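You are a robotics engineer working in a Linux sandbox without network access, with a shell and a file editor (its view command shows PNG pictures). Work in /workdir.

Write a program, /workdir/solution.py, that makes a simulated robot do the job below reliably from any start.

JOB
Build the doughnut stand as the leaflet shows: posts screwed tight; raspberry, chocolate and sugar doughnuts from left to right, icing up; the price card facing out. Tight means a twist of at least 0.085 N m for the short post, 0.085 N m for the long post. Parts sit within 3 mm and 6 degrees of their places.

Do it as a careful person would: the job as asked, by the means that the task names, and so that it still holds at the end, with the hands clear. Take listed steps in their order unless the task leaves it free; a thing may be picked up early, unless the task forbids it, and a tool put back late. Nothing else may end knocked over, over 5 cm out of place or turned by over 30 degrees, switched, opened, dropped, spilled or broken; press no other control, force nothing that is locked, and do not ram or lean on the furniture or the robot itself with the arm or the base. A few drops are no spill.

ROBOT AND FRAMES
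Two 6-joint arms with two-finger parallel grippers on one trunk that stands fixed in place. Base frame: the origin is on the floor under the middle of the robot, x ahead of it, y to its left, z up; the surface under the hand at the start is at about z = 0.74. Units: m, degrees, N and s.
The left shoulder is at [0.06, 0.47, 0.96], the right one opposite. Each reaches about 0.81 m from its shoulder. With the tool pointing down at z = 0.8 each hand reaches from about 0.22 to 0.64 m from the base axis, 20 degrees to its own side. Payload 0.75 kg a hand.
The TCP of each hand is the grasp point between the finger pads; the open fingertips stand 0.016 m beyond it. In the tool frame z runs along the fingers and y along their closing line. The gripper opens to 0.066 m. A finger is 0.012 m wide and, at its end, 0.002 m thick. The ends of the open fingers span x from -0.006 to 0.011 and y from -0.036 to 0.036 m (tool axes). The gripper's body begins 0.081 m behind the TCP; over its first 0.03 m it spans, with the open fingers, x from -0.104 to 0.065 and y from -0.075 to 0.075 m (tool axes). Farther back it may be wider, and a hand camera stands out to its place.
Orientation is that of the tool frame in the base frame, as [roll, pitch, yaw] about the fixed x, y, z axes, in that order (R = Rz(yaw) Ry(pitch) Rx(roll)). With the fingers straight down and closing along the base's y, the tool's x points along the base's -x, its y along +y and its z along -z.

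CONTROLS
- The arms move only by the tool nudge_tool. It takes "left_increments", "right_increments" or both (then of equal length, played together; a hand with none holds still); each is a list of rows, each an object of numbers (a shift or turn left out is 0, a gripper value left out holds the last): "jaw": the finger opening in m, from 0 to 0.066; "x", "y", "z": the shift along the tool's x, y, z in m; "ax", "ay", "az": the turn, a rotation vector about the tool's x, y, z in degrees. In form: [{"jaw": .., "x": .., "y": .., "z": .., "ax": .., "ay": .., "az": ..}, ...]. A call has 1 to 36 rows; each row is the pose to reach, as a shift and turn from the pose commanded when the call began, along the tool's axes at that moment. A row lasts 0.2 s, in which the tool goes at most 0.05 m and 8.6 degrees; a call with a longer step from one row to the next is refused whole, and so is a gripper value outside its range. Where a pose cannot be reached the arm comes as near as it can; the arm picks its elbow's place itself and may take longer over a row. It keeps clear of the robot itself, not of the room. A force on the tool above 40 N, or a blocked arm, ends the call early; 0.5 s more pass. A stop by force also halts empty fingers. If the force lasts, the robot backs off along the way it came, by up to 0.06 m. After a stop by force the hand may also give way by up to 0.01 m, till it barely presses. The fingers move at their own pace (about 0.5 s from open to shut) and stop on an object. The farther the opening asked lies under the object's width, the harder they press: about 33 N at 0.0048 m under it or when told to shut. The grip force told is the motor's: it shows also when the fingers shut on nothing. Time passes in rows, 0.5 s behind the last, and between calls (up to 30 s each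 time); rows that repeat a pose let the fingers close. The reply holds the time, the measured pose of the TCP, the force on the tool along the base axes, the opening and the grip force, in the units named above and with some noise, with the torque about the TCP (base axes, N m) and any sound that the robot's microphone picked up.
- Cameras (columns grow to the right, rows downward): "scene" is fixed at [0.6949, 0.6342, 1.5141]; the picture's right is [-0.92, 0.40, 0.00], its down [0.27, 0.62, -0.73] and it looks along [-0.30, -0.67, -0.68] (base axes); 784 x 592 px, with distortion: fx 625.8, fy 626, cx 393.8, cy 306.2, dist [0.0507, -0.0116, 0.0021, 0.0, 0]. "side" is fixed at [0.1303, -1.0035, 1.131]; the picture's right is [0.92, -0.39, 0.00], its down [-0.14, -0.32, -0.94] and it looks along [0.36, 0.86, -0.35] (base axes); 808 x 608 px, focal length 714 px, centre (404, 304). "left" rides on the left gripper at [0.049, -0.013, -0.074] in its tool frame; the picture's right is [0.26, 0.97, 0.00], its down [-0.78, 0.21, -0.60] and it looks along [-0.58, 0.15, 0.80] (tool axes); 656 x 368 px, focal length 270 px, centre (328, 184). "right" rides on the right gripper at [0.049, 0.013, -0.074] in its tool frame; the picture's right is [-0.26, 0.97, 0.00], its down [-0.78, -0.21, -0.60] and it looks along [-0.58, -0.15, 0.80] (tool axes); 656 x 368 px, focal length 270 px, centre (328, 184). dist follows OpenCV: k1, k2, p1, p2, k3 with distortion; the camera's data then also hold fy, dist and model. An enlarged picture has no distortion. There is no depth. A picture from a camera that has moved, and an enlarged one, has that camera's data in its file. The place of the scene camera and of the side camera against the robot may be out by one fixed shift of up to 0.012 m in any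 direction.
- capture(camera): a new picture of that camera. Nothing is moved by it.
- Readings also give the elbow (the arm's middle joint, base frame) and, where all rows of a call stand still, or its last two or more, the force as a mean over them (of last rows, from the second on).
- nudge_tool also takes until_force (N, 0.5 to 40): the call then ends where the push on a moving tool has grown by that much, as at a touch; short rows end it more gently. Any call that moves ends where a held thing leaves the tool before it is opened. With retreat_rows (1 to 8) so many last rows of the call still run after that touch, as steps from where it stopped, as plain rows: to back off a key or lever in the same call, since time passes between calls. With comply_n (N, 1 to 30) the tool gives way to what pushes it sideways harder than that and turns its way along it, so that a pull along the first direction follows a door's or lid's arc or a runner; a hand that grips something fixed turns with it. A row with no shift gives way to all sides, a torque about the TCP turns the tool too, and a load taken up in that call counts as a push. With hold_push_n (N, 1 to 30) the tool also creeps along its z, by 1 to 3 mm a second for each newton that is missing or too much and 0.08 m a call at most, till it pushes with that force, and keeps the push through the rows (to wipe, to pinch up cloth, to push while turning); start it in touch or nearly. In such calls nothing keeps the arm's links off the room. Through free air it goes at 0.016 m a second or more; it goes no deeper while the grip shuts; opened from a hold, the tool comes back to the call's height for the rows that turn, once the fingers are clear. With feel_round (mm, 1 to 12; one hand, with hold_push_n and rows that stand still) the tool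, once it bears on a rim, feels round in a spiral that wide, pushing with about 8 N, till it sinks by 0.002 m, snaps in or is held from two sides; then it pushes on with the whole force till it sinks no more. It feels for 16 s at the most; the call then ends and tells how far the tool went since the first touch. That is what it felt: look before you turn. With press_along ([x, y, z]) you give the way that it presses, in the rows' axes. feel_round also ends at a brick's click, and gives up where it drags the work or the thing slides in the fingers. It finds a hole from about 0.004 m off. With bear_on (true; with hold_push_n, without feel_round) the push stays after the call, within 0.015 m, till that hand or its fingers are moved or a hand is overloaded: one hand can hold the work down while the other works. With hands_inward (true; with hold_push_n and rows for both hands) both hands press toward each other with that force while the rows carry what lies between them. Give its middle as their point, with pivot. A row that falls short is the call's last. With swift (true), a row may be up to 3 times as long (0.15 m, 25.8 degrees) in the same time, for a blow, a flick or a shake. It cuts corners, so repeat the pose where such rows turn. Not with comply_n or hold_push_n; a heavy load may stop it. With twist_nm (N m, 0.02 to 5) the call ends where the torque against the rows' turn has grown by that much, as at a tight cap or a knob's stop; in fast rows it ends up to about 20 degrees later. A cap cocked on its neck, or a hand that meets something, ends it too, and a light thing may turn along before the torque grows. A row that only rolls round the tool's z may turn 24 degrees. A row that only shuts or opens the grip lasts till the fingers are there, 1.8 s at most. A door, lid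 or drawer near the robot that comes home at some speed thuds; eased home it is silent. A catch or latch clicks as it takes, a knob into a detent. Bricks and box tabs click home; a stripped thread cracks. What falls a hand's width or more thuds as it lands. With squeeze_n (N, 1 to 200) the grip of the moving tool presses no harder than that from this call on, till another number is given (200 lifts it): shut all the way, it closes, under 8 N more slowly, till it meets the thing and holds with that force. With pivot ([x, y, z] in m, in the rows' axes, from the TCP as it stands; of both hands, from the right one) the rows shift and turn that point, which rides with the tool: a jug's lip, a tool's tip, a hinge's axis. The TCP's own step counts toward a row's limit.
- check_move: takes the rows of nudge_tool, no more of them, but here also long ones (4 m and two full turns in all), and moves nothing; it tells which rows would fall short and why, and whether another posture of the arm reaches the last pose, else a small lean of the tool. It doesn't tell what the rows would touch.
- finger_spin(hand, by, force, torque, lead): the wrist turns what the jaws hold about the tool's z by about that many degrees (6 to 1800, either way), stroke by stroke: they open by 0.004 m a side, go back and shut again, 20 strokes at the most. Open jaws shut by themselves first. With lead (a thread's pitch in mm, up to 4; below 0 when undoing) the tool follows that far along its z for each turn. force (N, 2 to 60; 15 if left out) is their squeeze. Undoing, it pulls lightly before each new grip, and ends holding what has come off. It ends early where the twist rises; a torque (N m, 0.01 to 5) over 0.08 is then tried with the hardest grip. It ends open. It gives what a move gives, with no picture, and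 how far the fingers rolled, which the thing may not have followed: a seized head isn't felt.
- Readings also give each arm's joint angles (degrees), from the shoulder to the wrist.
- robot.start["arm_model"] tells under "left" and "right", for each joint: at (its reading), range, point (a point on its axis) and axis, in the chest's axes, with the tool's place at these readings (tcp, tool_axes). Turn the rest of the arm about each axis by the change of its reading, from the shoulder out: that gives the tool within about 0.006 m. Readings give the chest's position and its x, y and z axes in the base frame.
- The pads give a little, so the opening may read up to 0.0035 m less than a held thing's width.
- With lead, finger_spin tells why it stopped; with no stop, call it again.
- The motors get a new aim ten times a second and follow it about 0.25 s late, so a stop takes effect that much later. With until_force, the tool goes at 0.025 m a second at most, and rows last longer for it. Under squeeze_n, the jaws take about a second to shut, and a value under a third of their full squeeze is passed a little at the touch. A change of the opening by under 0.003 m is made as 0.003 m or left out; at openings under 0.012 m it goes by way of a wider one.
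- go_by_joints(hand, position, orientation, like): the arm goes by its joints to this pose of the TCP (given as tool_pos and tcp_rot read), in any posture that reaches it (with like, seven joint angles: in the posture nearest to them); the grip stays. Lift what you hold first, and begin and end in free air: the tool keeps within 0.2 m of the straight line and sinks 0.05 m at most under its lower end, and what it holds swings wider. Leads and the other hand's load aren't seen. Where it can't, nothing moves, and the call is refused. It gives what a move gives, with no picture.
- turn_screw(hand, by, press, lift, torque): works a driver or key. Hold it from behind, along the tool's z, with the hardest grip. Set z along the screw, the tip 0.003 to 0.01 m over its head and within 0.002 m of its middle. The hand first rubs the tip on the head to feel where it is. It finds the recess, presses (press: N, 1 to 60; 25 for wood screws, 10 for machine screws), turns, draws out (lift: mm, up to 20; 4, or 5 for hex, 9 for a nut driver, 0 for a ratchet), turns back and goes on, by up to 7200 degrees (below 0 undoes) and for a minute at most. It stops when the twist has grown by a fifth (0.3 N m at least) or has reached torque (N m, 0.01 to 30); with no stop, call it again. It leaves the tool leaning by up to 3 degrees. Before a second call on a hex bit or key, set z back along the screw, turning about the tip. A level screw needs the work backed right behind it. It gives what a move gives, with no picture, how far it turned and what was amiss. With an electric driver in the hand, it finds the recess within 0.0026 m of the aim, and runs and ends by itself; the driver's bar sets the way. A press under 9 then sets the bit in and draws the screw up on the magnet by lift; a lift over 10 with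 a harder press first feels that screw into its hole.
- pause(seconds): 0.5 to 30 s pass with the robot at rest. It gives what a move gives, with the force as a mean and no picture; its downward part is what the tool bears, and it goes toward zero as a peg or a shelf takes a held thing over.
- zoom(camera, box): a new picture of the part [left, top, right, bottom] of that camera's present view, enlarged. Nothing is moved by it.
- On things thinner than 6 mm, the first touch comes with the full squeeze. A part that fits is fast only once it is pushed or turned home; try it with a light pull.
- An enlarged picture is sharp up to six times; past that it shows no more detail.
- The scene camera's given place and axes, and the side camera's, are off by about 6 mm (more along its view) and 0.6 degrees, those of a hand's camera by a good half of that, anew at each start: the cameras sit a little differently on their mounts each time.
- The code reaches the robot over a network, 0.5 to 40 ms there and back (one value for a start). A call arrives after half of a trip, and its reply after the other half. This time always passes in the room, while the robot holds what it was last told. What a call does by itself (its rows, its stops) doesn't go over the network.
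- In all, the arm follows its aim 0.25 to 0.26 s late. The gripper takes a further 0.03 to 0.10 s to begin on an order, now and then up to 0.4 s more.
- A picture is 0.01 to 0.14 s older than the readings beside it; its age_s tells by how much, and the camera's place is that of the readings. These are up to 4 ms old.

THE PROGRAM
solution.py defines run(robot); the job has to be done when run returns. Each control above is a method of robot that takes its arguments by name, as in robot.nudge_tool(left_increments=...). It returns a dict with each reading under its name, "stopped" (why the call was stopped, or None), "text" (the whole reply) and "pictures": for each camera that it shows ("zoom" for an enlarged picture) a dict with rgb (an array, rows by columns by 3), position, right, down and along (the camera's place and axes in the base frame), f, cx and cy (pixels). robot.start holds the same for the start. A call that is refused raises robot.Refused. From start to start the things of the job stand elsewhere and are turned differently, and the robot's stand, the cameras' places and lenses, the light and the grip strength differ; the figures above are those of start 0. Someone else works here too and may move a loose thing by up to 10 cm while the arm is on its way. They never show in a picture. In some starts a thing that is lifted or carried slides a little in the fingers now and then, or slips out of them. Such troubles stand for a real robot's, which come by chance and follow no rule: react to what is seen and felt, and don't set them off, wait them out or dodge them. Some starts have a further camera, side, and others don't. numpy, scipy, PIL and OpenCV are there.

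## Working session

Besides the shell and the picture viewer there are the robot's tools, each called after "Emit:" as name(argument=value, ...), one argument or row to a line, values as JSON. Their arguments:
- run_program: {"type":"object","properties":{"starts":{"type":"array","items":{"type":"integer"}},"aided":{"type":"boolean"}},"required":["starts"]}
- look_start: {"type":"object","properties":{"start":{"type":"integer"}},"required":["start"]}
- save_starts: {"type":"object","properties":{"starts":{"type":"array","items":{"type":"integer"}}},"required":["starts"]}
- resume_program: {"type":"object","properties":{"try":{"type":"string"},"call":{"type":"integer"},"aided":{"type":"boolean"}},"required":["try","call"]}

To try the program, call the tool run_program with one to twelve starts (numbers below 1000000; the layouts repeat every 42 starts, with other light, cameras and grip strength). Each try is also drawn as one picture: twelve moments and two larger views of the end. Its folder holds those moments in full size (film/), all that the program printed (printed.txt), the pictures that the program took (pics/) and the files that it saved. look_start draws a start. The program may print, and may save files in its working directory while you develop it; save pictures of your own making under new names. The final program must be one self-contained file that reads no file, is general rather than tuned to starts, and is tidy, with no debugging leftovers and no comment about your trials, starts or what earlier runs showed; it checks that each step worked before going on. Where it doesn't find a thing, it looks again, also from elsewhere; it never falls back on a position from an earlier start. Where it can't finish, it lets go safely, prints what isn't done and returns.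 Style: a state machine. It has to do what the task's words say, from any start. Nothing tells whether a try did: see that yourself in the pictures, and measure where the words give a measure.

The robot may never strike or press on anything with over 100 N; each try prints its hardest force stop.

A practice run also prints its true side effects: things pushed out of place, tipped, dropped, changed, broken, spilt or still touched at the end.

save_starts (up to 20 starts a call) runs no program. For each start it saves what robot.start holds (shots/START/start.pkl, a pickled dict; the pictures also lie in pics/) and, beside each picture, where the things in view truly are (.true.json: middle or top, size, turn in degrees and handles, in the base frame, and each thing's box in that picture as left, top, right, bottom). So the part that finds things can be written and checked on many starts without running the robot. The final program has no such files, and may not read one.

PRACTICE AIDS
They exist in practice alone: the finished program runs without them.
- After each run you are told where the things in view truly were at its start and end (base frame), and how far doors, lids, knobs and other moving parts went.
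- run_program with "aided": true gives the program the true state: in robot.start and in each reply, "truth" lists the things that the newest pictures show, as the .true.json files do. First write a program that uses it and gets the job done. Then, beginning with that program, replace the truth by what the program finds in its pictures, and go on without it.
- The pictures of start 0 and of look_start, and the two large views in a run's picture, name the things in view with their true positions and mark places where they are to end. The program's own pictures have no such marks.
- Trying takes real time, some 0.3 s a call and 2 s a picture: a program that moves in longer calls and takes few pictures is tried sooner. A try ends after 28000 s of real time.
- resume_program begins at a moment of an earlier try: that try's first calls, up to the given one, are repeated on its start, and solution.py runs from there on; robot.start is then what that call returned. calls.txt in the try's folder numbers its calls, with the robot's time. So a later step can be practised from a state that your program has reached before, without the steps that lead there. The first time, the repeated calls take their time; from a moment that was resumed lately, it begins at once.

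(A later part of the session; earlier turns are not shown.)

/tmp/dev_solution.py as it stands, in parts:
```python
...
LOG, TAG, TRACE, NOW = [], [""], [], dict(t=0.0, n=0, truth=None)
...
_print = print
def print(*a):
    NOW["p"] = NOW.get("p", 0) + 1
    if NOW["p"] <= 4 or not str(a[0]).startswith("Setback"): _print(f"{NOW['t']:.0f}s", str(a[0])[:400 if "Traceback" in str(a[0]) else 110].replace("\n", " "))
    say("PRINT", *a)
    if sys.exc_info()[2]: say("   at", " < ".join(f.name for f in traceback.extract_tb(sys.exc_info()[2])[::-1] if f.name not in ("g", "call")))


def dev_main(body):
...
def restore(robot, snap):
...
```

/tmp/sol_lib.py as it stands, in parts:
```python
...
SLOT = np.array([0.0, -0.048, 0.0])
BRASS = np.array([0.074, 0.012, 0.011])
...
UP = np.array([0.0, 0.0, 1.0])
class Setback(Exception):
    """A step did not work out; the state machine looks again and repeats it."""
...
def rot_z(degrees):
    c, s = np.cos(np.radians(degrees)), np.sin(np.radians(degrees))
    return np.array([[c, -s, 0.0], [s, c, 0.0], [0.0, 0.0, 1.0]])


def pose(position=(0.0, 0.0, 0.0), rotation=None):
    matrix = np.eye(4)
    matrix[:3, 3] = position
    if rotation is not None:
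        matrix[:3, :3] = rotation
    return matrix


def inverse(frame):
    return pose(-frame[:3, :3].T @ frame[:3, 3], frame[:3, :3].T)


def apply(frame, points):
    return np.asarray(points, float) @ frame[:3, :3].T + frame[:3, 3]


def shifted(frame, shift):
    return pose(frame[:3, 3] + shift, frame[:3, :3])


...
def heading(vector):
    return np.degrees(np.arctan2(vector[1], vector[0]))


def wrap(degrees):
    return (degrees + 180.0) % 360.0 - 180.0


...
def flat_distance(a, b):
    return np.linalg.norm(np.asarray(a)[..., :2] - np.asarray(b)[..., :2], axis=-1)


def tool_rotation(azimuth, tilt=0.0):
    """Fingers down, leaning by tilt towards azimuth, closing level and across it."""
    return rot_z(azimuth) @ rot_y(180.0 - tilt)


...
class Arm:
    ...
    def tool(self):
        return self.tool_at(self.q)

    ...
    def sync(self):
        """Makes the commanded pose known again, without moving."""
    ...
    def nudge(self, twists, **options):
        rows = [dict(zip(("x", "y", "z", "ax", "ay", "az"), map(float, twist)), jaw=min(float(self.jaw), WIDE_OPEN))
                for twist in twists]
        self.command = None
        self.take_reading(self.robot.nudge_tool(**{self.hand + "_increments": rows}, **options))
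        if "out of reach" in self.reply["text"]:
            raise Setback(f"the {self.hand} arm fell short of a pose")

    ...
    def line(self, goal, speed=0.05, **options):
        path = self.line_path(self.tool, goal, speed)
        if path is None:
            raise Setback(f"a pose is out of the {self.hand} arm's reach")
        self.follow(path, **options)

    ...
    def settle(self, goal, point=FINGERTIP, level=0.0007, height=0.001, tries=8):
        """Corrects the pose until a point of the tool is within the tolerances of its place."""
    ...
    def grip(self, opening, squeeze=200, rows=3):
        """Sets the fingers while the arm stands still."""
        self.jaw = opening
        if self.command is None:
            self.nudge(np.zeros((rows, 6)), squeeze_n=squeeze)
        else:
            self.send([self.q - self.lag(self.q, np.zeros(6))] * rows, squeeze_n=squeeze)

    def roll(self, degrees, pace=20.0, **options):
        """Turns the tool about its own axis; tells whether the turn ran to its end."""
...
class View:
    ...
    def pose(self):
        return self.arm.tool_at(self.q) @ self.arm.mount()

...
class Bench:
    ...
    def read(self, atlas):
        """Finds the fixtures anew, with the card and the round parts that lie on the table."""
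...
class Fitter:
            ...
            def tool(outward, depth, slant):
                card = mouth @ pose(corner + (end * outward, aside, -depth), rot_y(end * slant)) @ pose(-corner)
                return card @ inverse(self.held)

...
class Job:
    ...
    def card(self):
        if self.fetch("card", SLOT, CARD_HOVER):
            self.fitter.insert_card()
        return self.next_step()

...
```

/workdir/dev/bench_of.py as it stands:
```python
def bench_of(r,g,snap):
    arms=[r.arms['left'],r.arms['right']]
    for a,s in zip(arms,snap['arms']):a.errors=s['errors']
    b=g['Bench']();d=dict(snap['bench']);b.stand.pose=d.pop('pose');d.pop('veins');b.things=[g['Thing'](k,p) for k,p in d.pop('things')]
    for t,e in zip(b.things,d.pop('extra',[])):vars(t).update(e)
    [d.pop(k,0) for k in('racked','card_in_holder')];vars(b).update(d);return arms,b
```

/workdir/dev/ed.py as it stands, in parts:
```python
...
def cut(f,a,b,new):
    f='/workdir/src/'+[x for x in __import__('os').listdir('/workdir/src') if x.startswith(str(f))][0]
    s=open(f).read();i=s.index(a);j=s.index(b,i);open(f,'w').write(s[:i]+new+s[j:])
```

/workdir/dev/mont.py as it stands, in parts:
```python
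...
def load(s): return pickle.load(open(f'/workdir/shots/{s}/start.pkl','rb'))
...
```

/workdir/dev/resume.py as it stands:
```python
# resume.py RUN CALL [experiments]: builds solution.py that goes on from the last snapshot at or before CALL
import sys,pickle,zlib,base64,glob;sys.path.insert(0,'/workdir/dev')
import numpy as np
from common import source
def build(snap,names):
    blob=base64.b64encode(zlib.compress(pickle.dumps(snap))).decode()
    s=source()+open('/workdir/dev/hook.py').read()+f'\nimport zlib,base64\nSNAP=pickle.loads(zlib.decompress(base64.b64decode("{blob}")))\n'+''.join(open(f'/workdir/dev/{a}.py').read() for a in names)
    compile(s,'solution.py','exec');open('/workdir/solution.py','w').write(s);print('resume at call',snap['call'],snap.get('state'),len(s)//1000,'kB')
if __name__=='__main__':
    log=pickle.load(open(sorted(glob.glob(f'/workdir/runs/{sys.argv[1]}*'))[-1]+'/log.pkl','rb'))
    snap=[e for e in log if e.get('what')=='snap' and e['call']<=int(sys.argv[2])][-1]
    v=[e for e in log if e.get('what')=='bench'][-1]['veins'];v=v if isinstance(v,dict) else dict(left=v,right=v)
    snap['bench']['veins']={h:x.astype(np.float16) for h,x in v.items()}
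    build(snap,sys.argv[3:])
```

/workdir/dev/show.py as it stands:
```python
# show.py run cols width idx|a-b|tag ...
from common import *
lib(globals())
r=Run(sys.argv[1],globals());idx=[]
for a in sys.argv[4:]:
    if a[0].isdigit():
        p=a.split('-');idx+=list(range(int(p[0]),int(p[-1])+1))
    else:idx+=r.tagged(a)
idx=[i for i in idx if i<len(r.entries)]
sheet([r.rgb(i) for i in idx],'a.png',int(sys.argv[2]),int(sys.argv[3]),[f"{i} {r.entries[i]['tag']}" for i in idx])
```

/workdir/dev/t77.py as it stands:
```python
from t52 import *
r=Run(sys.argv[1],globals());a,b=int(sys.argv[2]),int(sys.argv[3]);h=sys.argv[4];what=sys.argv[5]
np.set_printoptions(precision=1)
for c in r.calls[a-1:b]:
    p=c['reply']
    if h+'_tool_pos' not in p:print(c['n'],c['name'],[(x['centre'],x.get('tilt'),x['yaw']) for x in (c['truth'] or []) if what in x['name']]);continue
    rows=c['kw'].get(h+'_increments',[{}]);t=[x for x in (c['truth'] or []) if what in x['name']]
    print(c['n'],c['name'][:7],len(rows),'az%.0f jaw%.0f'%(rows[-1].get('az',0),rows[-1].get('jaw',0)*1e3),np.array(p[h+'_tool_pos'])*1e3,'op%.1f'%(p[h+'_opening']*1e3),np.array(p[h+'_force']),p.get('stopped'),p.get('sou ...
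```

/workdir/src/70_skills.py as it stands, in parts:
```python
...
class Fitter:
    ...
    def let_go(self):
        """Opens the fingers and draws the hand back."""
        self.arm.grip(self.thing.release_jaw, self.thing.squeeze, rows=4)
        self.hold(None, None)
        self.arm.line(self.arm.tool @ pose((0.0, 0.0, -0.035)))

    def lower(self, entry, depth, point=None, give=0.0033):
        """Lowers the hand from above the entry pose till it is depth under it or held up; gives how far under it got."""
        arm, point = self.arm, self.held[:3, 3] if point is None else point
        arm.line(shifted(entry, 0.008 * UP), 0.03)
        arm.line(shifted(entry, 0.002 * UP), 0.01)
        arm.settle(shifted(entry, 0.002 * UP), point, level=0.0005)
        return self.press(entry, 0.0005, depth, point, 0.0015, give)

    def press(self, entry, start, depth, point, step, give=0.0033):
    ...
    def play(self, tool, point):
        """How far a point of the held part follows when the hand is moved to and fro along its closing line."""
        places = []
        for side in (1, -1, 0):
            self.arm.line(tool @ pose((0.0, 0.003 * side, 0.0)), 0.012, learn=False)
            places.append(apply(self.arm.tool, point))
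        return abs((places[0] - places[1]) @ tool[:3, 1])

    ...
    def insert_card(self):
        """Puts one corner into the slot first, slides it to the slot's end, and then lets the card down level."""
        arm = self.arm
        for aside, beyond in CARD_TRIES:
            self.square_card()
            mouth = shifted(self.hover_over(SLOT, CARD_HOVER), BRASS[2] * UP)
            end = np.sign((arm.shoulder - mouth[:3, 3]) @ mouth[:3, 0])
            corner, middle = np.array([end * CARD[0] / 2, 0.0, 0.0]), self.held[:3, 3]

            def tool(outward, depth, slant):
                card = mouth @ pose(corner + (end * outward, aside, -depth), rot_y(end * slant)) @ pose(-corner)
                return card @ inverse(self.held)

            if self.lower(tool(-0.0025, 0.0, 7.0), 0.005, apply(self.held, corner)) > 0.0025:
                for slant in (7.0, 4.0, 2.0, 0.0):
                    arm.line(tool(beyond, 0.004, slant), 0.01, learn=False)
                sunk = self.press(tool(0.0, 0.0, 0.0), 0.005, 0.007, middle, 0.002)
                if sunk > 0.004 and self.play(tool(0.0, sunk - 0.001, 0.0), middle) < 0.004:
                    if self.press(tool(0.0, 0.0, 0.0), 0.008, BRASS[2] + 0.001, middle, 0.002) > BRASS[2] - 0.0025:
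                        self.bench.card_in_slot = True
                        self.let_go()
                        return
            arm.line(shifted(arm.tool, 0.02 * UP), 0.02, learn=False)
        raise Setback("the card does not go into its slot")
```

```bash
cd /workdir; sed -n '950,958p' runs/051_start48/calls.txt | cut -c1-150; wc -l runs/051_start48/calls.txt; cat > dev/x_tq2.py <<'E'

def body(robot):
    job = restore(robot, SNAP); f = job.fitter; arm = f.arm; arm.command = None
    place = arm.tool[:3, 3].copy(); Y = []
    arm.sync()
    def yaw():
        p = [x for x in NOW["truth"] if "post" in x["name"] and "centre" in x and flat_distance(x["centre"], place) < 0.025]
        b = [x for x in NOW["truth"] if "base" in x["name"]]
        if p: Y.append(p[0]["yaw"] - b[0]["yaw"])
        return 1352 + round(np.unwrap(Y, period=360)[0] - np.unwrap(Y, period=360)[-1])
    def regrip(start):
        arm.grip(0.03, rows=4)
        arm.roll(start - arm.side * arm.q[5])
        arm.settle(pose(place, tool_rotation(heading(-arm.tool[:3, 0]))), level=0.001, height=0.0015, tries=3)
        arm.grip(0.0, 200, rows=5)
    def flick(angles, **k):
        command = arm.command
        arm.nudge([(0, 0, 0, 0, 0, a) for a in angles], swift=True, **k)
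        arm.command = None if arm.reply["stopped"] else command + np.eye(6)[5] * arm.side * angles[-1]
    yaw(); arm.roll(58); _print("start", yaw(), arm.opening)
    for angles in PLAN:
        regrip(-120); y = yaw(); t = NOW["t"]
        try: flick(angles, twist_nm=0.085)
        except robot.Refused as e: _print("refused", str(e)[:150]); continue
        out = [angles, y, yaw(), "dt %.1f" % (NOW["t"] - t), str(arm.reply["stopped"])[:40], arm.reply.get("sound"), arm.opening]
        for _ in range(4):
            regrip(40); flick((-20, -40)); out.append(yaw())
            if yaw() < 1430: break
        _print(*out)
        if yaw() > 1430: break
        regrip(-100); arm.roll(1410 - yaw(), pace=5)
run = dev_main(body)
PLAN = [(12, 24, 36, 48, 60, 72), (36, 72), (24, 48, 72), (72,)]
E
python3 dev/resume.py 049_start48 699 x_tq2
```

```text
950 1379.9 s nudge_tool
951 1381.9 s nudge_tool
952 1383.2 s nudge_tool
953 1384.5 s nudge_tool
954 1386.3 s nudge_tool
955 1388.2 s nudge_tool
956 1388.9 s go_by_joints
957 1390.8 s nudge_tool
958 1392.3 s nudge_tool
1233 runs/051_start48/calls.txt
resume at call 699 POSTS 852 kB
```

Emit:
resume_program(
  try="051_start48",
  call=951,
  aided=true,
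)

```text
start 48: the program ran to its end; ended at 1438 s after 49 calls; force stops 0; side effects: stand post is still touched; picture: runs/052_start48/film.png
truly, at the start (base frame, m): marble stand base middle [0.506, 0.078, 0.762], turned -98.0 degrees; price card middle [0.395, 0.361, 0.775], turned -96.0 degrees; slate disc middle [0.632, 0.324, 0.744], turned 6.0 degrees; mini raspberry doughnut middle [0.427, -0.264, 0.756], turned 91.0 degrees; mini raspberry doughnut middle [0.597, -0.262, 0.756], turned 158.0 degrees; mini raspberry doughnut middle [0.289, -0.398, 0.753], turned 131.0 degrees; slate disc middle [0.416, 0.515, 0.744], turned 32.0 degrees; mini chocolate doughnut middle [0.342, -0.265, 0.756], turned -68.0 degrees; mini chocolate doughnut middle [0.511, -0.178, 0.756], turned -1.0 degrees; mini chocolate doughnut middle [0.513, -0.348, 0.756], turned 66.0 degrees; mini chocolate doughnut middle [0.426, -0.179, 0.756], turned 133.0 degrees; slate disc middle [0.362, 0.151, 0.744], turned -111.0 degrees; mini sugar doughnut middle [0.413, -0.384, 0.756], turned -28.0 degrees; mini sugar doughnut middle [0.628, -0.397, 0.755], turned 34.0 degrees; mini sugar doughnut middle [0.512, -0.263, 0.756], turned -26.0 degrees; short post middle [0.541, 0.38, 0.79], turned -98.0 degrees
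truly, at the end (base frame, m): marble stand base middle [0.434, 0.142, 0.762], turned -101.0 degrees; price card middle [0.395, 0.361, 0.775], turned -96.0 degrees; slate disc middle [0.44, 0.056, 0.772], turned 6.0 degrees; mini raspberry doughnut middle [0.427, -0.264, 0.756], turned 91.0 degrees; mini raspberry doughnut middle [0.597, -0.262, 0.756], turned 158.0 degrees; mini raspberry doughnut middle [0.33, -0.025, 0.75], turned 98.0 degrees; slate disc middle [0.471, 0.222, 0.772], turned -48.0 degrees; mini chocolate doughnut middle [0.342, -0.265, 0.756], turned -68.0 degrees; mini chocolate doughnut middle [0.511, -0.178, 0.756], turned -1.0 degrees; mini chocolate doughnut middle [0.513, -0.348, 0.756], turned 66.0 degrees; mini chocolate doughnut middle [0.426, -0.179, 0.756], turned 133.0 degrees; slate disc middle [0.456, 0.138, 0.772], turned -102.0 degrees; mini sugar doughnut middle [0.413, -0.384, 0.756], turned -28.0 degrees; mini sugar doughnut middle [0.628, -0.397, 0.755], turned 34.0 degrees; mini sugar doughnut middle [0.512, -0.263, 0.756], turned -26.0 degrees; short post middle [0.471, 0.222, 0.82], turned -89.0 degrees
start 1352 0.0258
(12, 24, 36, 48, 60, 72) 1351 1423 dt 1.7 None None 0.0126 1384
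refused row 1 steps farther than a row can; nothing moved
(24, 48, 72) 1408 1457 dt 1.6 None None 0.0126 1430 1389
refused row 1 steps farther than a row can; nothing moved
calls 47 t 1437.5 views 0 cpu 1 MB 111
```

```bash
cd /workdir; F='veins\|   fit\|   held \|== call\|picked\|find_base\|roll\|hauled\|outlines'; echo 49; grep -v "$F" runs/049_start49/trace.txt | awk '/insert_card/{f=1} f' | cut -c1-110 | head -90; echo 46;  grep -v "$F" runs/049_start46/trace.txt | awk '{c=substr($2,2)+0; if(c>=195&&c<=262)print}' | cut -c1-140; echo 42; grep -v "$F" runs/049_start42/trace.txt | awk '{c=substr($2,2)+0; if(c>=295&&c<=380)print}' | cut -c1-140;  grep "posts\|seek" runs/049_start42/trace.txt | head -3
```

```text
49
1852s c1162 v234 insert_card
1864s c1169 v235    press -2.9 of 8.0 [ 0.9 -2.7]
1879s c1186 v237    press 5.0 of 5.0 [ 0.3 -0. ]
1885s c1192 v237    press 6.1 of 7.0 [ 0.6 -0.1]
1888s c1195 v237    play 1.7
1889s c1196 v237    press 2.3 of 12.0 [ 0.8 -1. ]
1900s c1205 v238    press 0.2 of 8.0 [ 0.1 -1.4]
1911s c1217 v240    press 4.3 of 5.0 [ 0.1 -0.6]
1916s c1222 v240    press 1.4 of 7.0 [-1.5 -3.5]
1927s c1231 v241    press 0.0 of 8.0 [ 0.1 -1.3]
1944s c1250 v243    press 4.8 of 5.0 [ 0.2 -0.4]
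1949s c1255 v243    press 1.1 of 7.0 [-1.5 -1.5]
1960s c1264 v244    press 0.0 of 8.0 [-0.2 -1.1]
1972s c1277 v246    press 6.5 of 5.0 [0.5 0. ]
1977s c1282 v246    press 0.9 of 7.0 [-1.4 -3.3]
1987s c1291 v247    press 0.1 of 8.0 [ 0.2 -1.7]
2003s c1309 v249    press 1.0 of 5.0 [0.6 0.1]
2014s c1318 v250    press -0.3 of 8.0 [0.9 0. ]
2026s c1332 v252    press -1.7 of 5.0 [-0.6 -0. ]
2035s c1339 v253    press -4.6 of 8.0 [ 1.1 -2.2]
2051s c1358 v255    press 6.8 of 5.0 [-1.3  0.6]
2058s c1364 v255    press 1.8 of 7.0 [-2.9 -2.1]
2068s c1373 v256    press 0.3 of 8.0 [ 0.2 -0.8]
2079s c1384 v258    press 6.0 of 5.0 [-0.6  0.9]
2085s c1390 v258    press 1.6 of 7.0 [-2.2 -1.2]
2087s c1391 v258 PRINT Setback in CARD: the card does not go into its slot
2087s c1391 v258    at insert_card < card < work
2098s c1395 v259 insert_card
2110s c1402 v260    press -0.5 of 8.0 [ 0.5 -1.2]
2123s c1417 v262    press 1.9 of 5.0 [ 0.5 -1.3]
2133s c1426 v263    press 0.2 of 8.0 [ 1.7 -2.3]
2144s c1437 v265    press 5.6 of 5.0 [-0.2  0.8]
2150s c1443 v265    press 4.0 of 7.0 [ 1.8 -0.9]
2158s c1450 v266    press -5.4 of 8.0 [-0.1 -3.6]
2172s c1465 v268    press 1.0 of 5.0 [ 0.5 -1.4]
2182s c1474 v269    press 0.2 of 8.0 [-0.2 -2.6]
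2199s c1493 v271    press 5.3 of 5.0 [-0.9  0.8]
2204s c1499 v271    press 7.6 of 7.0 [0.1 0.1]
2207s c1502 v271    play 1.3
2210s c1505 v271    press 10.1 of 12.0 [ 0.3 -1.2]
2218s c1511 v273 card [ 0.2 -1.4 -3.4 -1.6  1.8  0.2]
2221s c1513 v274    stack 0 3 raspberry [-0.4  0.1] true [-0.7 -0.8]
2226s c1515 v275    stack 1 4 chocolate [ 0.4 -0.4] true [-0.9 -1. ]
2229s c1517 v276    stack 2 3 sugar [ 0.  -0.4] true [-0.9 -0.7]
2235s c1518 v276 PRINT The doughnut stand is built.
46
312s c207 v59 stand_post 1
324s c217 v60    press 2.8 of 8.0 [ 0.1 -0.5]
327s c220 v60    play 0.2
328s c222 v60    press 2.8 of 8.0 [ 0.2 -0.5]
331s c225 v60    play 0.6
335s c229 v61 tighten 1
348s c238 v62 PRINT Setback in POSTS: the fingers missed the post on its stud
348s c238 v62    at take_post < tighten < posts < work
352s c241 v62 survey
42
486s c297 v82    press 6.2 of 6.5 [-0.3  0.6]
489s c301 v82    press 15.2 of 17.0 [0.5 0.6]
492s c303 v82 PRINT Setback in POSTS: no long post is in sight
492s c303 v82    at fetch < posts < work
496s c306 v82 survey
554s c346 v101 bench {'disc': 0, 'card': 1, 'raspberry': 3, 'chocolate': 4, 'sugar': 3, 'overturned doughnut': 0, 'short post': 0, 'long pos
582s c359 v107 posts ['long post', 'short post', 'short post'] [['disc'], ['disc'], ['disc']]
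597s c366 v110 study True raspberry [ 292.4 -549.   756.1] lean 4 to -76 {'name': 'mini raspberry doughnut', 'centre': [0.283, -0.552, 0.754
609s c372 v113 study True raspberry [ 661.3 -338.   750.5] lean 0 to 0 {'name': 'mini raspberry doughnut', 'centre': [0.653, -0.346, 0.75], 
609s c372 v113 pick left long post [425.6 332.8 747.1] tilt 0 az -20
169s c84 v36 posts ['short post', 'short post'] [[], [], []]
208s c103 v45 seek long post [array([ 424., -364.,  761.]), array([ 428., -364.,  749.]), array([ 412., -364.,  775.])]
492s c303 v82    at fetch < posts < work
```

```bash
cd /workdir/dev; cat > t110.py <<'E'
from t52 import *
import glob
np.set_printoptions(precision=1)
L=pickle.load(open(glob.glob('/workdir/runs/'+sys.argv[1]+'*')[0]+'/log.pkl','rb'));a,b=int(sys.argv[2]),int(sys.argv[3])
for c in L:
    if c['kind']!='call' or not a<=c['n']<=b or c['name']!='nudge_tool':continue
    h='left' if 'left_increments' in c['kw'] else 'right'
    rows=c['kw'].get(h+'_increments',[{}]);p=c['reply'];T=c['truth']
    base=[x for x in T if 'base' in x['name']][0];card=[x for x in T if 'card' in x['name']]
    S=pose(np.r_[base['centre'][:2],0.791],rot_z(base['yaw']))@pose(SLOT)
    print(c['n'],len(rows),h[0],apply(inverse(S),p[h+'_tool_pos'])*1e3,np.array(p[h+'_force']),'card',card and (apply(inverse(S),card[0]['centre'])*1e3,wrap(card[0]['yaw']-base['yaw']),card[0]['tilt']))
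print(p[h+'_joint angles'],base)
E
python3 t110.py 049_start49 1178 1197;echo; python3 t110.py 049_start49 1212 1223; echo; python3 t110.py 049_start49 1273 1283
```

```text
1178 1 l [ 2.2  7.1 43.6] [-0.4 -0.7 -0.4] card (array([ 0.4, -1.1, 17. ]), 0.0, 7)
1179 1 l [ 2.6  6.9 43.4] [ 3.1 -3.5 -0.9] card (array([ 0.4, -1.1, 17. ]), 0.0, 7)
1180 1 l [ 1.9  7.1 42.6] [ 2.7 -3.5 -0.3] card (array([-0.6, -1. , 16. ]), 0.0, 7)
1181 1 l [ 1.8  7.4 43.7] [-2.6  2.5 -1.7] card (array([-0.6, -1. , 17. ]), 0.0, 7)
1182 2 l [ 1.5  7.  42. ] [ 0.9 -1.3  2.1] card (array([-0.6, -1. , 15. ]), 0.0, 7)
1183 2 l [ 1.6  7.1 41. ] [-2.7  2.   1. ] card (array([-0.6, -1. , 14. ]), 0.0, 7)
1184 2 l [ 1.5  7.4 38.9] [ 0.9 -0.5  0.8] card (array([-1.5,  0. , 12. ]), 0.0, 7)
1185 2 l [ 1.5  7.9 38. ] [-1.2  1.5  0.7] card (array([-1.5,  0. , 11. ]), 0.0, 7)
1186 1 l [ 1.6  7.7 36.3] [ 0.9 -1.3  0.4] card (array([-0.5, -0. , 10. ]), 0.0, 7)
1187 3 l [-1.   8.2 38. ] [ 4.8 -6.2 -0.9] card (array([-3.5,  0.1, 12. ]), 0.0, 7)
1188 2 l [-0.1  7.2 38.9] [-4.1  6.   2.9] card (array([-3.6, -0.9, 12. ]), 0.0, 4)
1189 3 l [ 1.4  6.9 38. ] [-3.8  5.2  1.4] card (array([-2.6, -0.9, 11. ]), 0.0, 2)
1190 3 l [ 4.3  7.3 35.9] [-3.2  5.5  1.5] card (array([-0.5, -0. ,  9. ]), 0.0, 0)
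1191 2 l [ 4.4  7.6 33.9] [-4.2  6.1  0.4] card (array([-0.5, -0. ,  7. ]), 0.0, 0)
1192 1 l [ 5.1  7.2 32.4] [-1.3  1.8  1.6] card (array([ 0.5, -0.1,  5. ]), 0.0, 0)
1193 2 l [ 4.4  8.1 35.5] [ 3.6 -8.  -2.2] card (array([-0.5,  1. ,  9. ]), 0.0, 1)
1194 2 l [ 5.2  6.  36.4] [-6.1 10.3  5.1] card (array([ 0.4, -1.1,  9. ]), 0.0, 1)
1195 2 l [ 5.1  6.4 36.2] [ 4.4 -5.4  0.5] card (array([ 0.4, -1.1,  9. ]), 0.0, 0)
1196 3 l [ 5.1  6.5 36.2] [-1.7  4.2  7.5] card (array([ 0.4, -1.1,  9. ]), 0.0, 0)
1197 6 l [ 5.5  6.4 55.8] [ 0.6 -1.4 -2.3] card (array([ 0.4, -1.1, 29. ]), 0.0, 0)
[53.6, 48.1, 0.0, 55.3, -0.2, 78.7, 56.3] {'name': 'marble stand base', 'centre': [0.378, 0.071, 0.762], 'size': [0.27, 0.13, 0.045], 'yaw': 3.0, 'tilt': 0, 'foot_top_z': [0.74, 0.785]}

1212 1 l [ 1.1  7.6 43. ] [-2.9  3.  -0.2] card (array([-1.5,  0. , 17. ]), 0.0, 7)
1213 1 l [ 1.9  5.7 43. ] [-0.5 -0.5  0.8] card (array([-0.6, -2. , 17. ]), 0.0, 7)
1214 2 l [ 1.   7.1 40.8] [ 0.8 -1.4  1.8] card (array([-1.6, -1. , 14. ]), 0.0, 7)
1215 2 l [ 1.1  7.6 37.8] [-3.7  6.1  0.2] card (array([-1.5,  0. , 11. ]), 0.0, 7)
1216 1 l [ 1.3  7.1 37.6] [ 1.7 -2.2  0.9] card (array([-1.6, -1. , 11. ]), -1.0, 7)
1217 1 l [ 1.4  7.3 36.9] [ 1.2 -2.2  0.8] card (array([-1.6, -1. , 11. ]), -1.0, 7)
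1218 3 l [-1.1  7.9 38.5] [ 5.  -5.3 -0.6] card (array([-3.5,  0.1, 12. ]), 0.0, 7)
1219 2 l [-1.9  6.3 39. ] [-3.6  4.8  2.4] card (array([-5.6, -0.8, 12. ]), 0.0, 4)
1220 3 l [-0.2  6.6 38. ] [-3.9  4.9  1.8] card (array([-4.6, -0.8, 11. ]), 0.0, 2)
1221 3 l [ 1.6  5.7 37.1] [-3.7  6.9  3.7] card (array([-3.6, -1.9, 10. ]), -1.0, 0)
1222 3 l [ 2.7  4.3 37.1] [-3.1  4.   3.1] card (array([-2.7, -2.9, 10. ]), -1.0, 0)
1223 6 l [ 2.8  4.4 56.4] [ 0.2  0.1 -2.7] card (array([-1.7, -3. , 29. ]), 0.0, 0)
[54.0, 48.0, 0.0, 55.4, -0.3, 78.5, 56.4] {'name': 'marble stand base', 'centre': [0.378, 0.071, 0.762], 'size': [0.27, 0.13, 0.045], 'yaw': 3.0, 'tilt': 0, 'foot_top_z': [0.74, 0.785]}

1273 2 l [ 1.4  7.6 39.4] [-1.2  2.5  1.4] card (array([-1.5,  0. , 13. ]), 0.0, 7)
1274 1 l [ 0.7  8.1 38.2] [ 0.1  0.6 -0.4] card (array([-1.5,  0. , 12. ]), 0.0, 7)
1275 1 l [ 1.6  7.  38.2] [-0.5  0.7  1.6] card (array([-0.6, -1. , 12. ]), 0.0, 7)
1276 1 l [ 2.1  7.1 35.9] [-0.3  0.7  2. ] card (array([-0.6, -1. ,  9. ]), 0.0, 7)
1277 1 l [ 2.1  7.1 34.7] [ 2.1 -3.2  0. ] card (array([-0.6, -1. ,  8. ]), 0.0, 7)
1278 3 l [-0.9  8.  36.9] [ 4.7 -5.6 -1.7] card (array([-3.5,  0.1, 11. ]), 0.0, 7)
1279 1 l [-1.6  6.1 38.9] [-4.   5.   2.9] card (array([-5.6, -1.8, 12. ]), 0.0, 4)
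1280 3 l [-0.1  6.  38. ] [-3.7  5.8  3.1] card (array([-4.6, -1.8, 11. ]), 0.0, 2)
1281 3 l [ 2.1  5.1 37.3] [-5.2  5.5  3. ] card (array([-2.6, -1.9, 10. ]), -1.0, 0)
1282 3 l [ 3.1  3.8 37.3] [-2.9  1.5  3.4] card (array([-1.7, -3. , 10. ]), 0.0, 0)
1283 5 l [ 3.2  4.9 56.6] [ 0.7  0.3 -2.7] card (array([-1.7, -3. , 30. ]), 0.0, 0)
[53.9, 48.1, 0.0, 55.2, -0.3, 78.8, 56.2] {'name': 'marble stand base', 'centre': [0.378, 0.071, 0.762], 'size': [0.27, 0.13, 0.045], 'yaw': 3.0, 'tilt': 0, 'foot_top_z': [0.74, 0.785]}
```

```bash
cd /workdir; for r in runs/03[679]_* runs/04[159]_*; do [ -f $r/trace.txt ] || continue; python3 - $r <<'E'
import sys,re
T=open(sys.argv[1]+'/trace.txt').read()
if 'insert_card' not in T:sys.exit()
T=T[T.index('insert_card'):];out=[]
for m in re.finditer(r'press (\S+) of (\S+)|play (\S+)',T):
    if m[3]:out[-1]+=' p'+m[3]
    elif m[2]=='5.0':out.append(m[1])
    elif m[2] in('7.0','12.0'):out[-1]+=' '+m[1]
print(sys.argv[1][5:],' | '.join(out))
E
done
```

```text
036_start17 6.3 8.0 p0.9 10.1
036_start24 4.0 7.4 p0.5 11.2
036_start25 5.0 6.2 p0.4 11.0
036_start29 5.0 6.4 p0.8 10.7
037_start1 6.0 1.6 | 4.6 1.0 | 4.8 2.8 | 5.2 4.3 p2.4 1.4 | 4.5 7.5 p1.9 10.2
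037_start12 5.3 6.0 p1.0 10.1
037_start18 4.1 6.9 p1.1 10.6
037_start19 5.8 7.0 p1.2 10.6
037_start2 4.5 8.0 p1.4 10.3
037_start23 4.7 7.4 p0.5 10.1
039_start13 4.3 6.8 p1.0 11.2
039_start14 0.4 | 4.4 5.6 p0.9 9.9
039_start20 4.8 6.2 p0.5 9.8
039_start28 4.5 6.8 p0.7 11.5
039_start31 3.9 6.3 p0.7 11.1
039_start5 5.8 1.5 | 5.6 0.9 | 5.2 8.0 p0.9 10.6
041_start51 5.0 8.1 p1.0 10.8
041_start52 5.5 6.6 p1.2 10.7
041_start63 -1.9 | 6.8 7.1 p1.0 10.6
045_start102 7.8 6.3 p0.5 11.0
045_start50 5.9 2.3 | 4.7 1.6 | 5.4 1.7 | 5.0 7.3 p1.1 11.8
045_start56 1.1 | 5.4 5.4 p1.0 10.4
045_start60 4.7 6.1 p0.6 10.2
045_start64 2.0 | 5.9 6.9 p1.3 11.1
045_start70 4.8 7.0 p1.1 9.7
045_start90 5.4 6.9 p0.6 10.4
049_start42 4.7 6.1 p2.8 2.0 | 6.0 5.2 p0.6 4.9 | 5.5 4.8 p0.7 9.4
049_start45 5.2 8.2 p1.1 10.7
049_start46 6.1 7.3 p0.6 10.9
049_start48 4.8 7.5 p1.3 11.2
049_start49 5.0 6.1 p1.7 2.3 | 4.3 1.4 | 4.8 1.1 | 6.5 0.9 | 1.0 | -1.7 | 6.8 1.8 | 6.0 1.6 | 1.9 | 5.6 4.0 | 1.0 | 5.3 7.6 p1.3 10.1
049_start53 6.4 9.1 p0.9 10.8
049_start56 5.0 5.9 p0.9 10.5
049_start57 4.0 4.0 p6.0 | 4.6 3.8 | 5.5 5.7 p3.9 2.6 | 1.8 | 4.5 6.8 p0.6 11.2
```

```bash
cd /workdir/dev; awk '{c=substr($2,2)+0; if(c>=225&&c<=241)print}' ../runs/049_start46/trace.txt | cut -c1-140; python3 t77.py 049_start46 225 240 left post | cut -c1-150; python3 show.py 049_start46 3 520 60-62
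```

```text
331s c225 v60    play 0.6
331s c226 v61    held long post [ 0.3 -0.2 -0.2] [ 0.1  0.2 -0.1] s0.95
335s c229 v61 == call 229 POSTS
335s c229 v61 tighten 1
338s c231 v62    veins 71 [-0.3 -0.4 -0.   0. ]
338s c231 v62    fit long post  [ 7.2 -6.8 -0.1 -3.3  1.4 -0. ] s0.48
348s c238 v62 PRINT Setback in POSTS: the fingers missed the post on its stud
348s c238 v62    at take_post < tighten < posts < work
352s c241 v62 survey
225 nudge_t 1 az0 jaw0 [399.8 138.9 885.9] op12.5 [-2.3  2.4 -0.4] None None [([0.665, 0.334, 0.79], 0, -124.0)]
226 capture [([0.665, 0.334, 0.79], 0, -124.0)]
227 nudge_t 3 az-0 jaw0 [401.8 137.2 885.6] op12.5 [ 1.6 -2.7  8.1] None None [([0.665, 0.334, 0.79], 0, -124.0)]
228 nudge_t 4 az-0 jaw26 [400.1 138.5 883.7] op26.5 [-2.3  0.6 -0.2] None None [([0.665, 0.334, 0.79], 0, -124.0)]
229 nudge_t 4 az-0 jaw26 [391.1 148.8 914.3] op26.5 [ 2.2 -3.6 -0.8] None None [([0.665, 0.334, 0.79], 0, -124.0)]
230 nudge_t 12 az56 jaw36 [405.2 141.8 912.2] op35.6 [-3.2  3.8 -0.2] None None [([0.665, 0.334, 0.79], 0, -124.0)]
231 capture [([0.665, 0.334, 0.79], 0, -124.0)]
232 nudge_t 7 az-0 jaw36 [402.8 140.1 874.5] op35.6 [ 1.3 -0.3  1.7] None None [([0.665, 0.334, 0.79], 0, -124.0)]
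233 nudge_t 4 az-0 jaw30 [402.4 140.1 873.9] op30.4 [-1.4  0.6 -0.4] None None [([0.665, 0.334, 0.79], 0, -124.0)]
234 nudge_t 11 az-209 jaw30 [404.1 139.3 875.2] op30.4 [-0.9  0.8 -0.5] None None [([0.665, 0.334, 0.79], 0, -124.0)]
235 nudge_t 1 az0 jaw30 [404.5 139.3 875.4] op30.4 [-4.4  3.9 -0.2] None None [([0.665, 0.334, 0.79], 0, -124.0)]
236 nudge_t 1 az0 jaw30 [405.1 140.6 875.9] op30.4 [ 5.5 -4.  -0.4] None None [([0.665, 0.334, 0.79], 0, -124.0)]
237 nudge_t 1 az-0 jaw30 [404.4 140.2 875.7] op30.4 [ 2.4 -3.  -1.1] None None [([0.665, 0.334, 0.79], 0, -124.0)]
238 nudge_t 5 az-0 jaw0 [404.9 139.7 876. ] op0.0 [ 1.  -1.5 -0.1] None None [([0.665, 0.334, 0.79], 0, -124.0)]
239 pause 1 az0 jaw0 [404.9 139.7 876.1] op0.0 [ 0.3 -0.9 -0.3] None None [([0.665, 0.334, 0.79], 0, -124.0)]
240 nudge_t 3 az-0 jaw12 [404.8 139.8 876.4] op12.0 [-2.2 -0.2 -0.3] None None [([0.665, 0.334, 0.79], 0, -124.0)]
```

View /workdir/out/a.png

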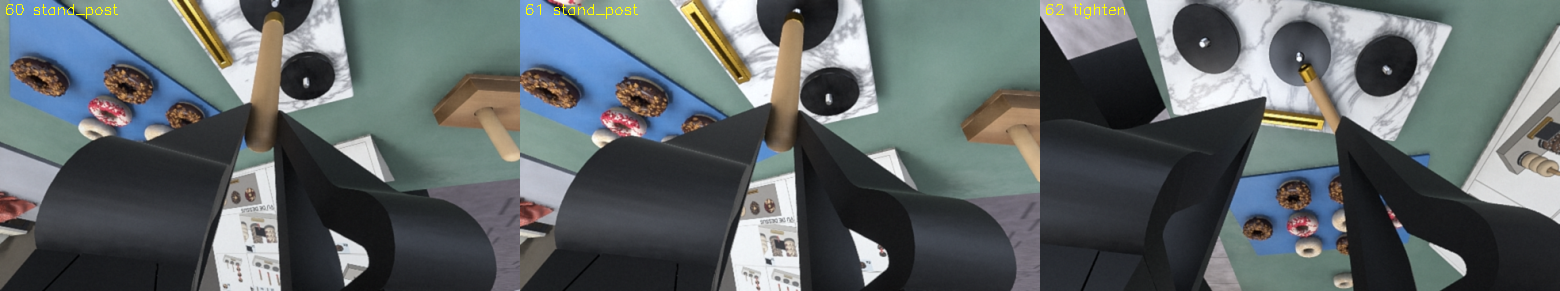

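```bash
cd /workdir/dev; cat > e.py <<'E'
from ed import *
cut(70,'''            if self.lower(tool(-0.0025''','''            arm.line(shifted(arm.tool, 0.02 * UP), 0.02, learn=False)
        raise Setback("the card does not go''','''            if self.lower(tool(-0.0025, 0.0, 7.0), 0.0055, apply(self.held, corner)) > 0.0025:
                for slant in (7.0, 4.0, 2.0, 0.0):
                    arm.line(tool(beyond, 0.006, slant), 0.01, learn=False)
                level = tool(0.0, 0.0, 0.0)
                if (self.press(level, 0.006, 0.009, middle, 0.0015, 0.004) > 0.005
                        and self.play(tool(0.0, 0.0085, 0.0), middle) < 0.004
                        and self.press(level, 0.009, BRASS[2] + 0.001, middle, 0.0015, 0.0045) > BRASS[2] - 0.0025):
                    self.bench.card_in_slot = True
                    self.let_go()
                    return
''')
E
python3 e.py; tail -32 ../src/70_skills.py; cd ..; python3 dev/resume.py 049_start49 1162; grep -n "def post_at" -A22 src/45_atlas.py; cd dev; python3 show.py 049_start42 3 520 34-36 105-107
```

```text
        self.thing.pose = levelled(arm.tool @ self.held, seat[2, 3])
        held = self.thing.in_grip(arm.tool)
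        arm.line(shifted(arm.tool, 0.018 * UP), 0.02, learn=False)
        self.hold(self.thing, held @ pose((card_slide(arm.look(), held), 0.0, 0.0)))

    def insert_card(self):
        """Puts one corner into the slot first, slides it to the slot's end, and then lets the card down level."""
        arm = self.arm
        for aside, beyond in CARD_TRIES:
            self.square_card()
            mouth = shifted(self.hover_over(SLOT, CARD_HOVER), BRASS[2] * UP)
            end = np.sign((arm.shoulder - mouth[:3, 3]) @ mouth[:3, 0])
            corner, middle = np.array([end * CARD[0] / 2, 0.0, 0.0]), self.held[:3, 3]

            def tool(outward, depth, slant):
                card = mouth @ pose(corner + (end * outward, aside, -depth), rot_y(end * slant)) @ pose(-corner)
                return card @ inverse(self.held)

            if self.lower(tool(-0.0025, 0.0, 7.0), 0.0055, apply(self.held, corner)) > 0.0025:
                for slant in (7.0, 4.0, 2.0, 0.0):
                    arm.line(tool(beyond, 0.006, slant), 0.01, learn=False)
                level = tool(0.0, 0.0, 0.0)
                if (self.press(level, 0.006, 0.009, middle, 0.0015, 0.004) > 0.005
                        and self.play(tool(0.0, 0.0085, 0.0), middle) < 0.004
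                        and self.press(level, 0.009, BRASS[2] + 0.001, middle, 0.0015, 0.0045) > BRASS[2] - 0.0025):
                    self.bench.card_in_slot = True
                    self.let_go()
                    return
            arm.line(shifted(arm.tool, 0.02 * UP), 0.02, learn=False)
        raise Setback("the card does not go into its slot")


resume at call 1148 CARD 813 kB
41:    def post_at(self, foot):
42-        """The kind of post that stands with its foot here, if any does."""
43-        if not self.sees_past(foot + 0.068 * UP):
44-            return "short post" if self.sees_past(foot + 0.096 * UP) else "long post"
45-        return None
46-
47-
48-def kernel_grid(half):
49-    axis = np.arange(-round(half / CELL), round(half / CELL) + 1) * CELL
50-    return np.stack(np.meshgrid(axis, axis, indexing="ij"), -1)
51-
52-
53-def box_kernel(size, yaw, half=0.17, offset=(0.0, 0.0)):
54-    local = kernel_grid(half) @ rot_z(yaw)[:2, :2] - offset
55-    return np.all(np.abs(local) <= np.asarray(size)[:2] / 2, axis=-1).astype(np.float32)
56-
57-
58-def border_kernel(size, yaw, half=0.17):
59-    return box_kernel(size[:2] + 0.05, yaw, half) - box_kernel(size[:2] + 0.016, yaw, half)
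60-
61-
62-def ring_kernel(inner, outer):
63-    radius = np.linalg.norm(kernel_grid(outer + CELL), axis=-1)
```

View /workdir/out/a.png

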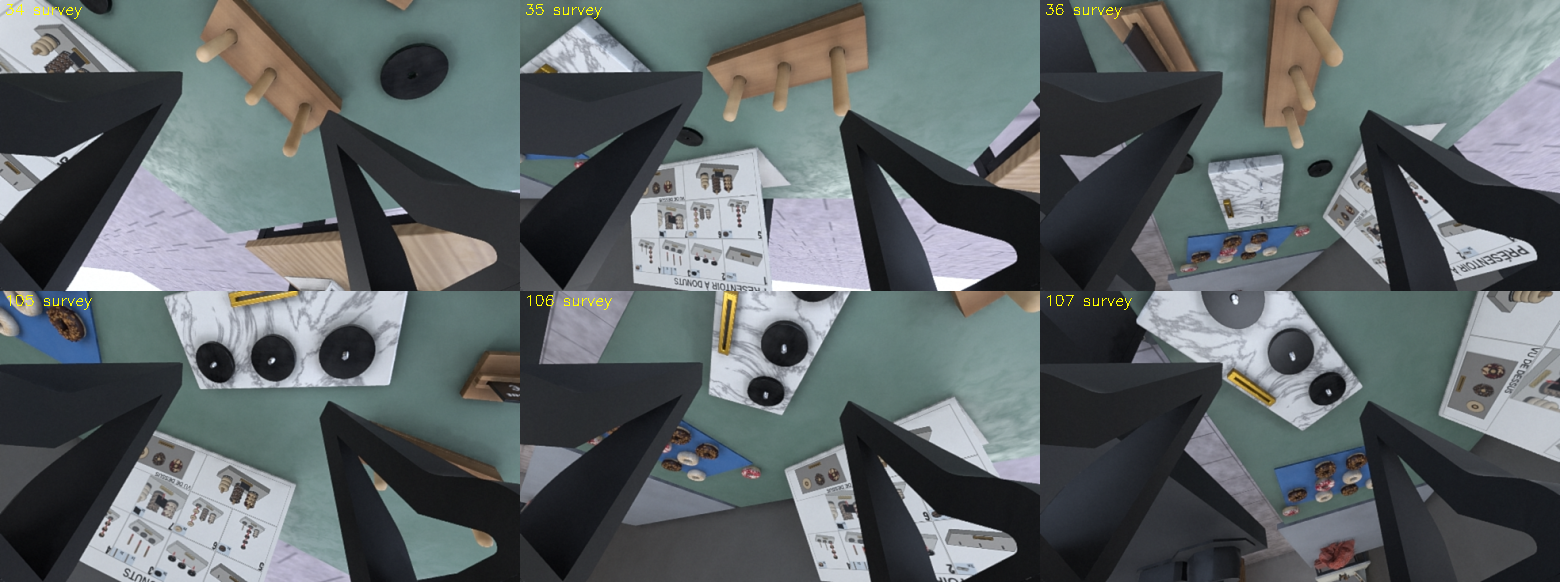

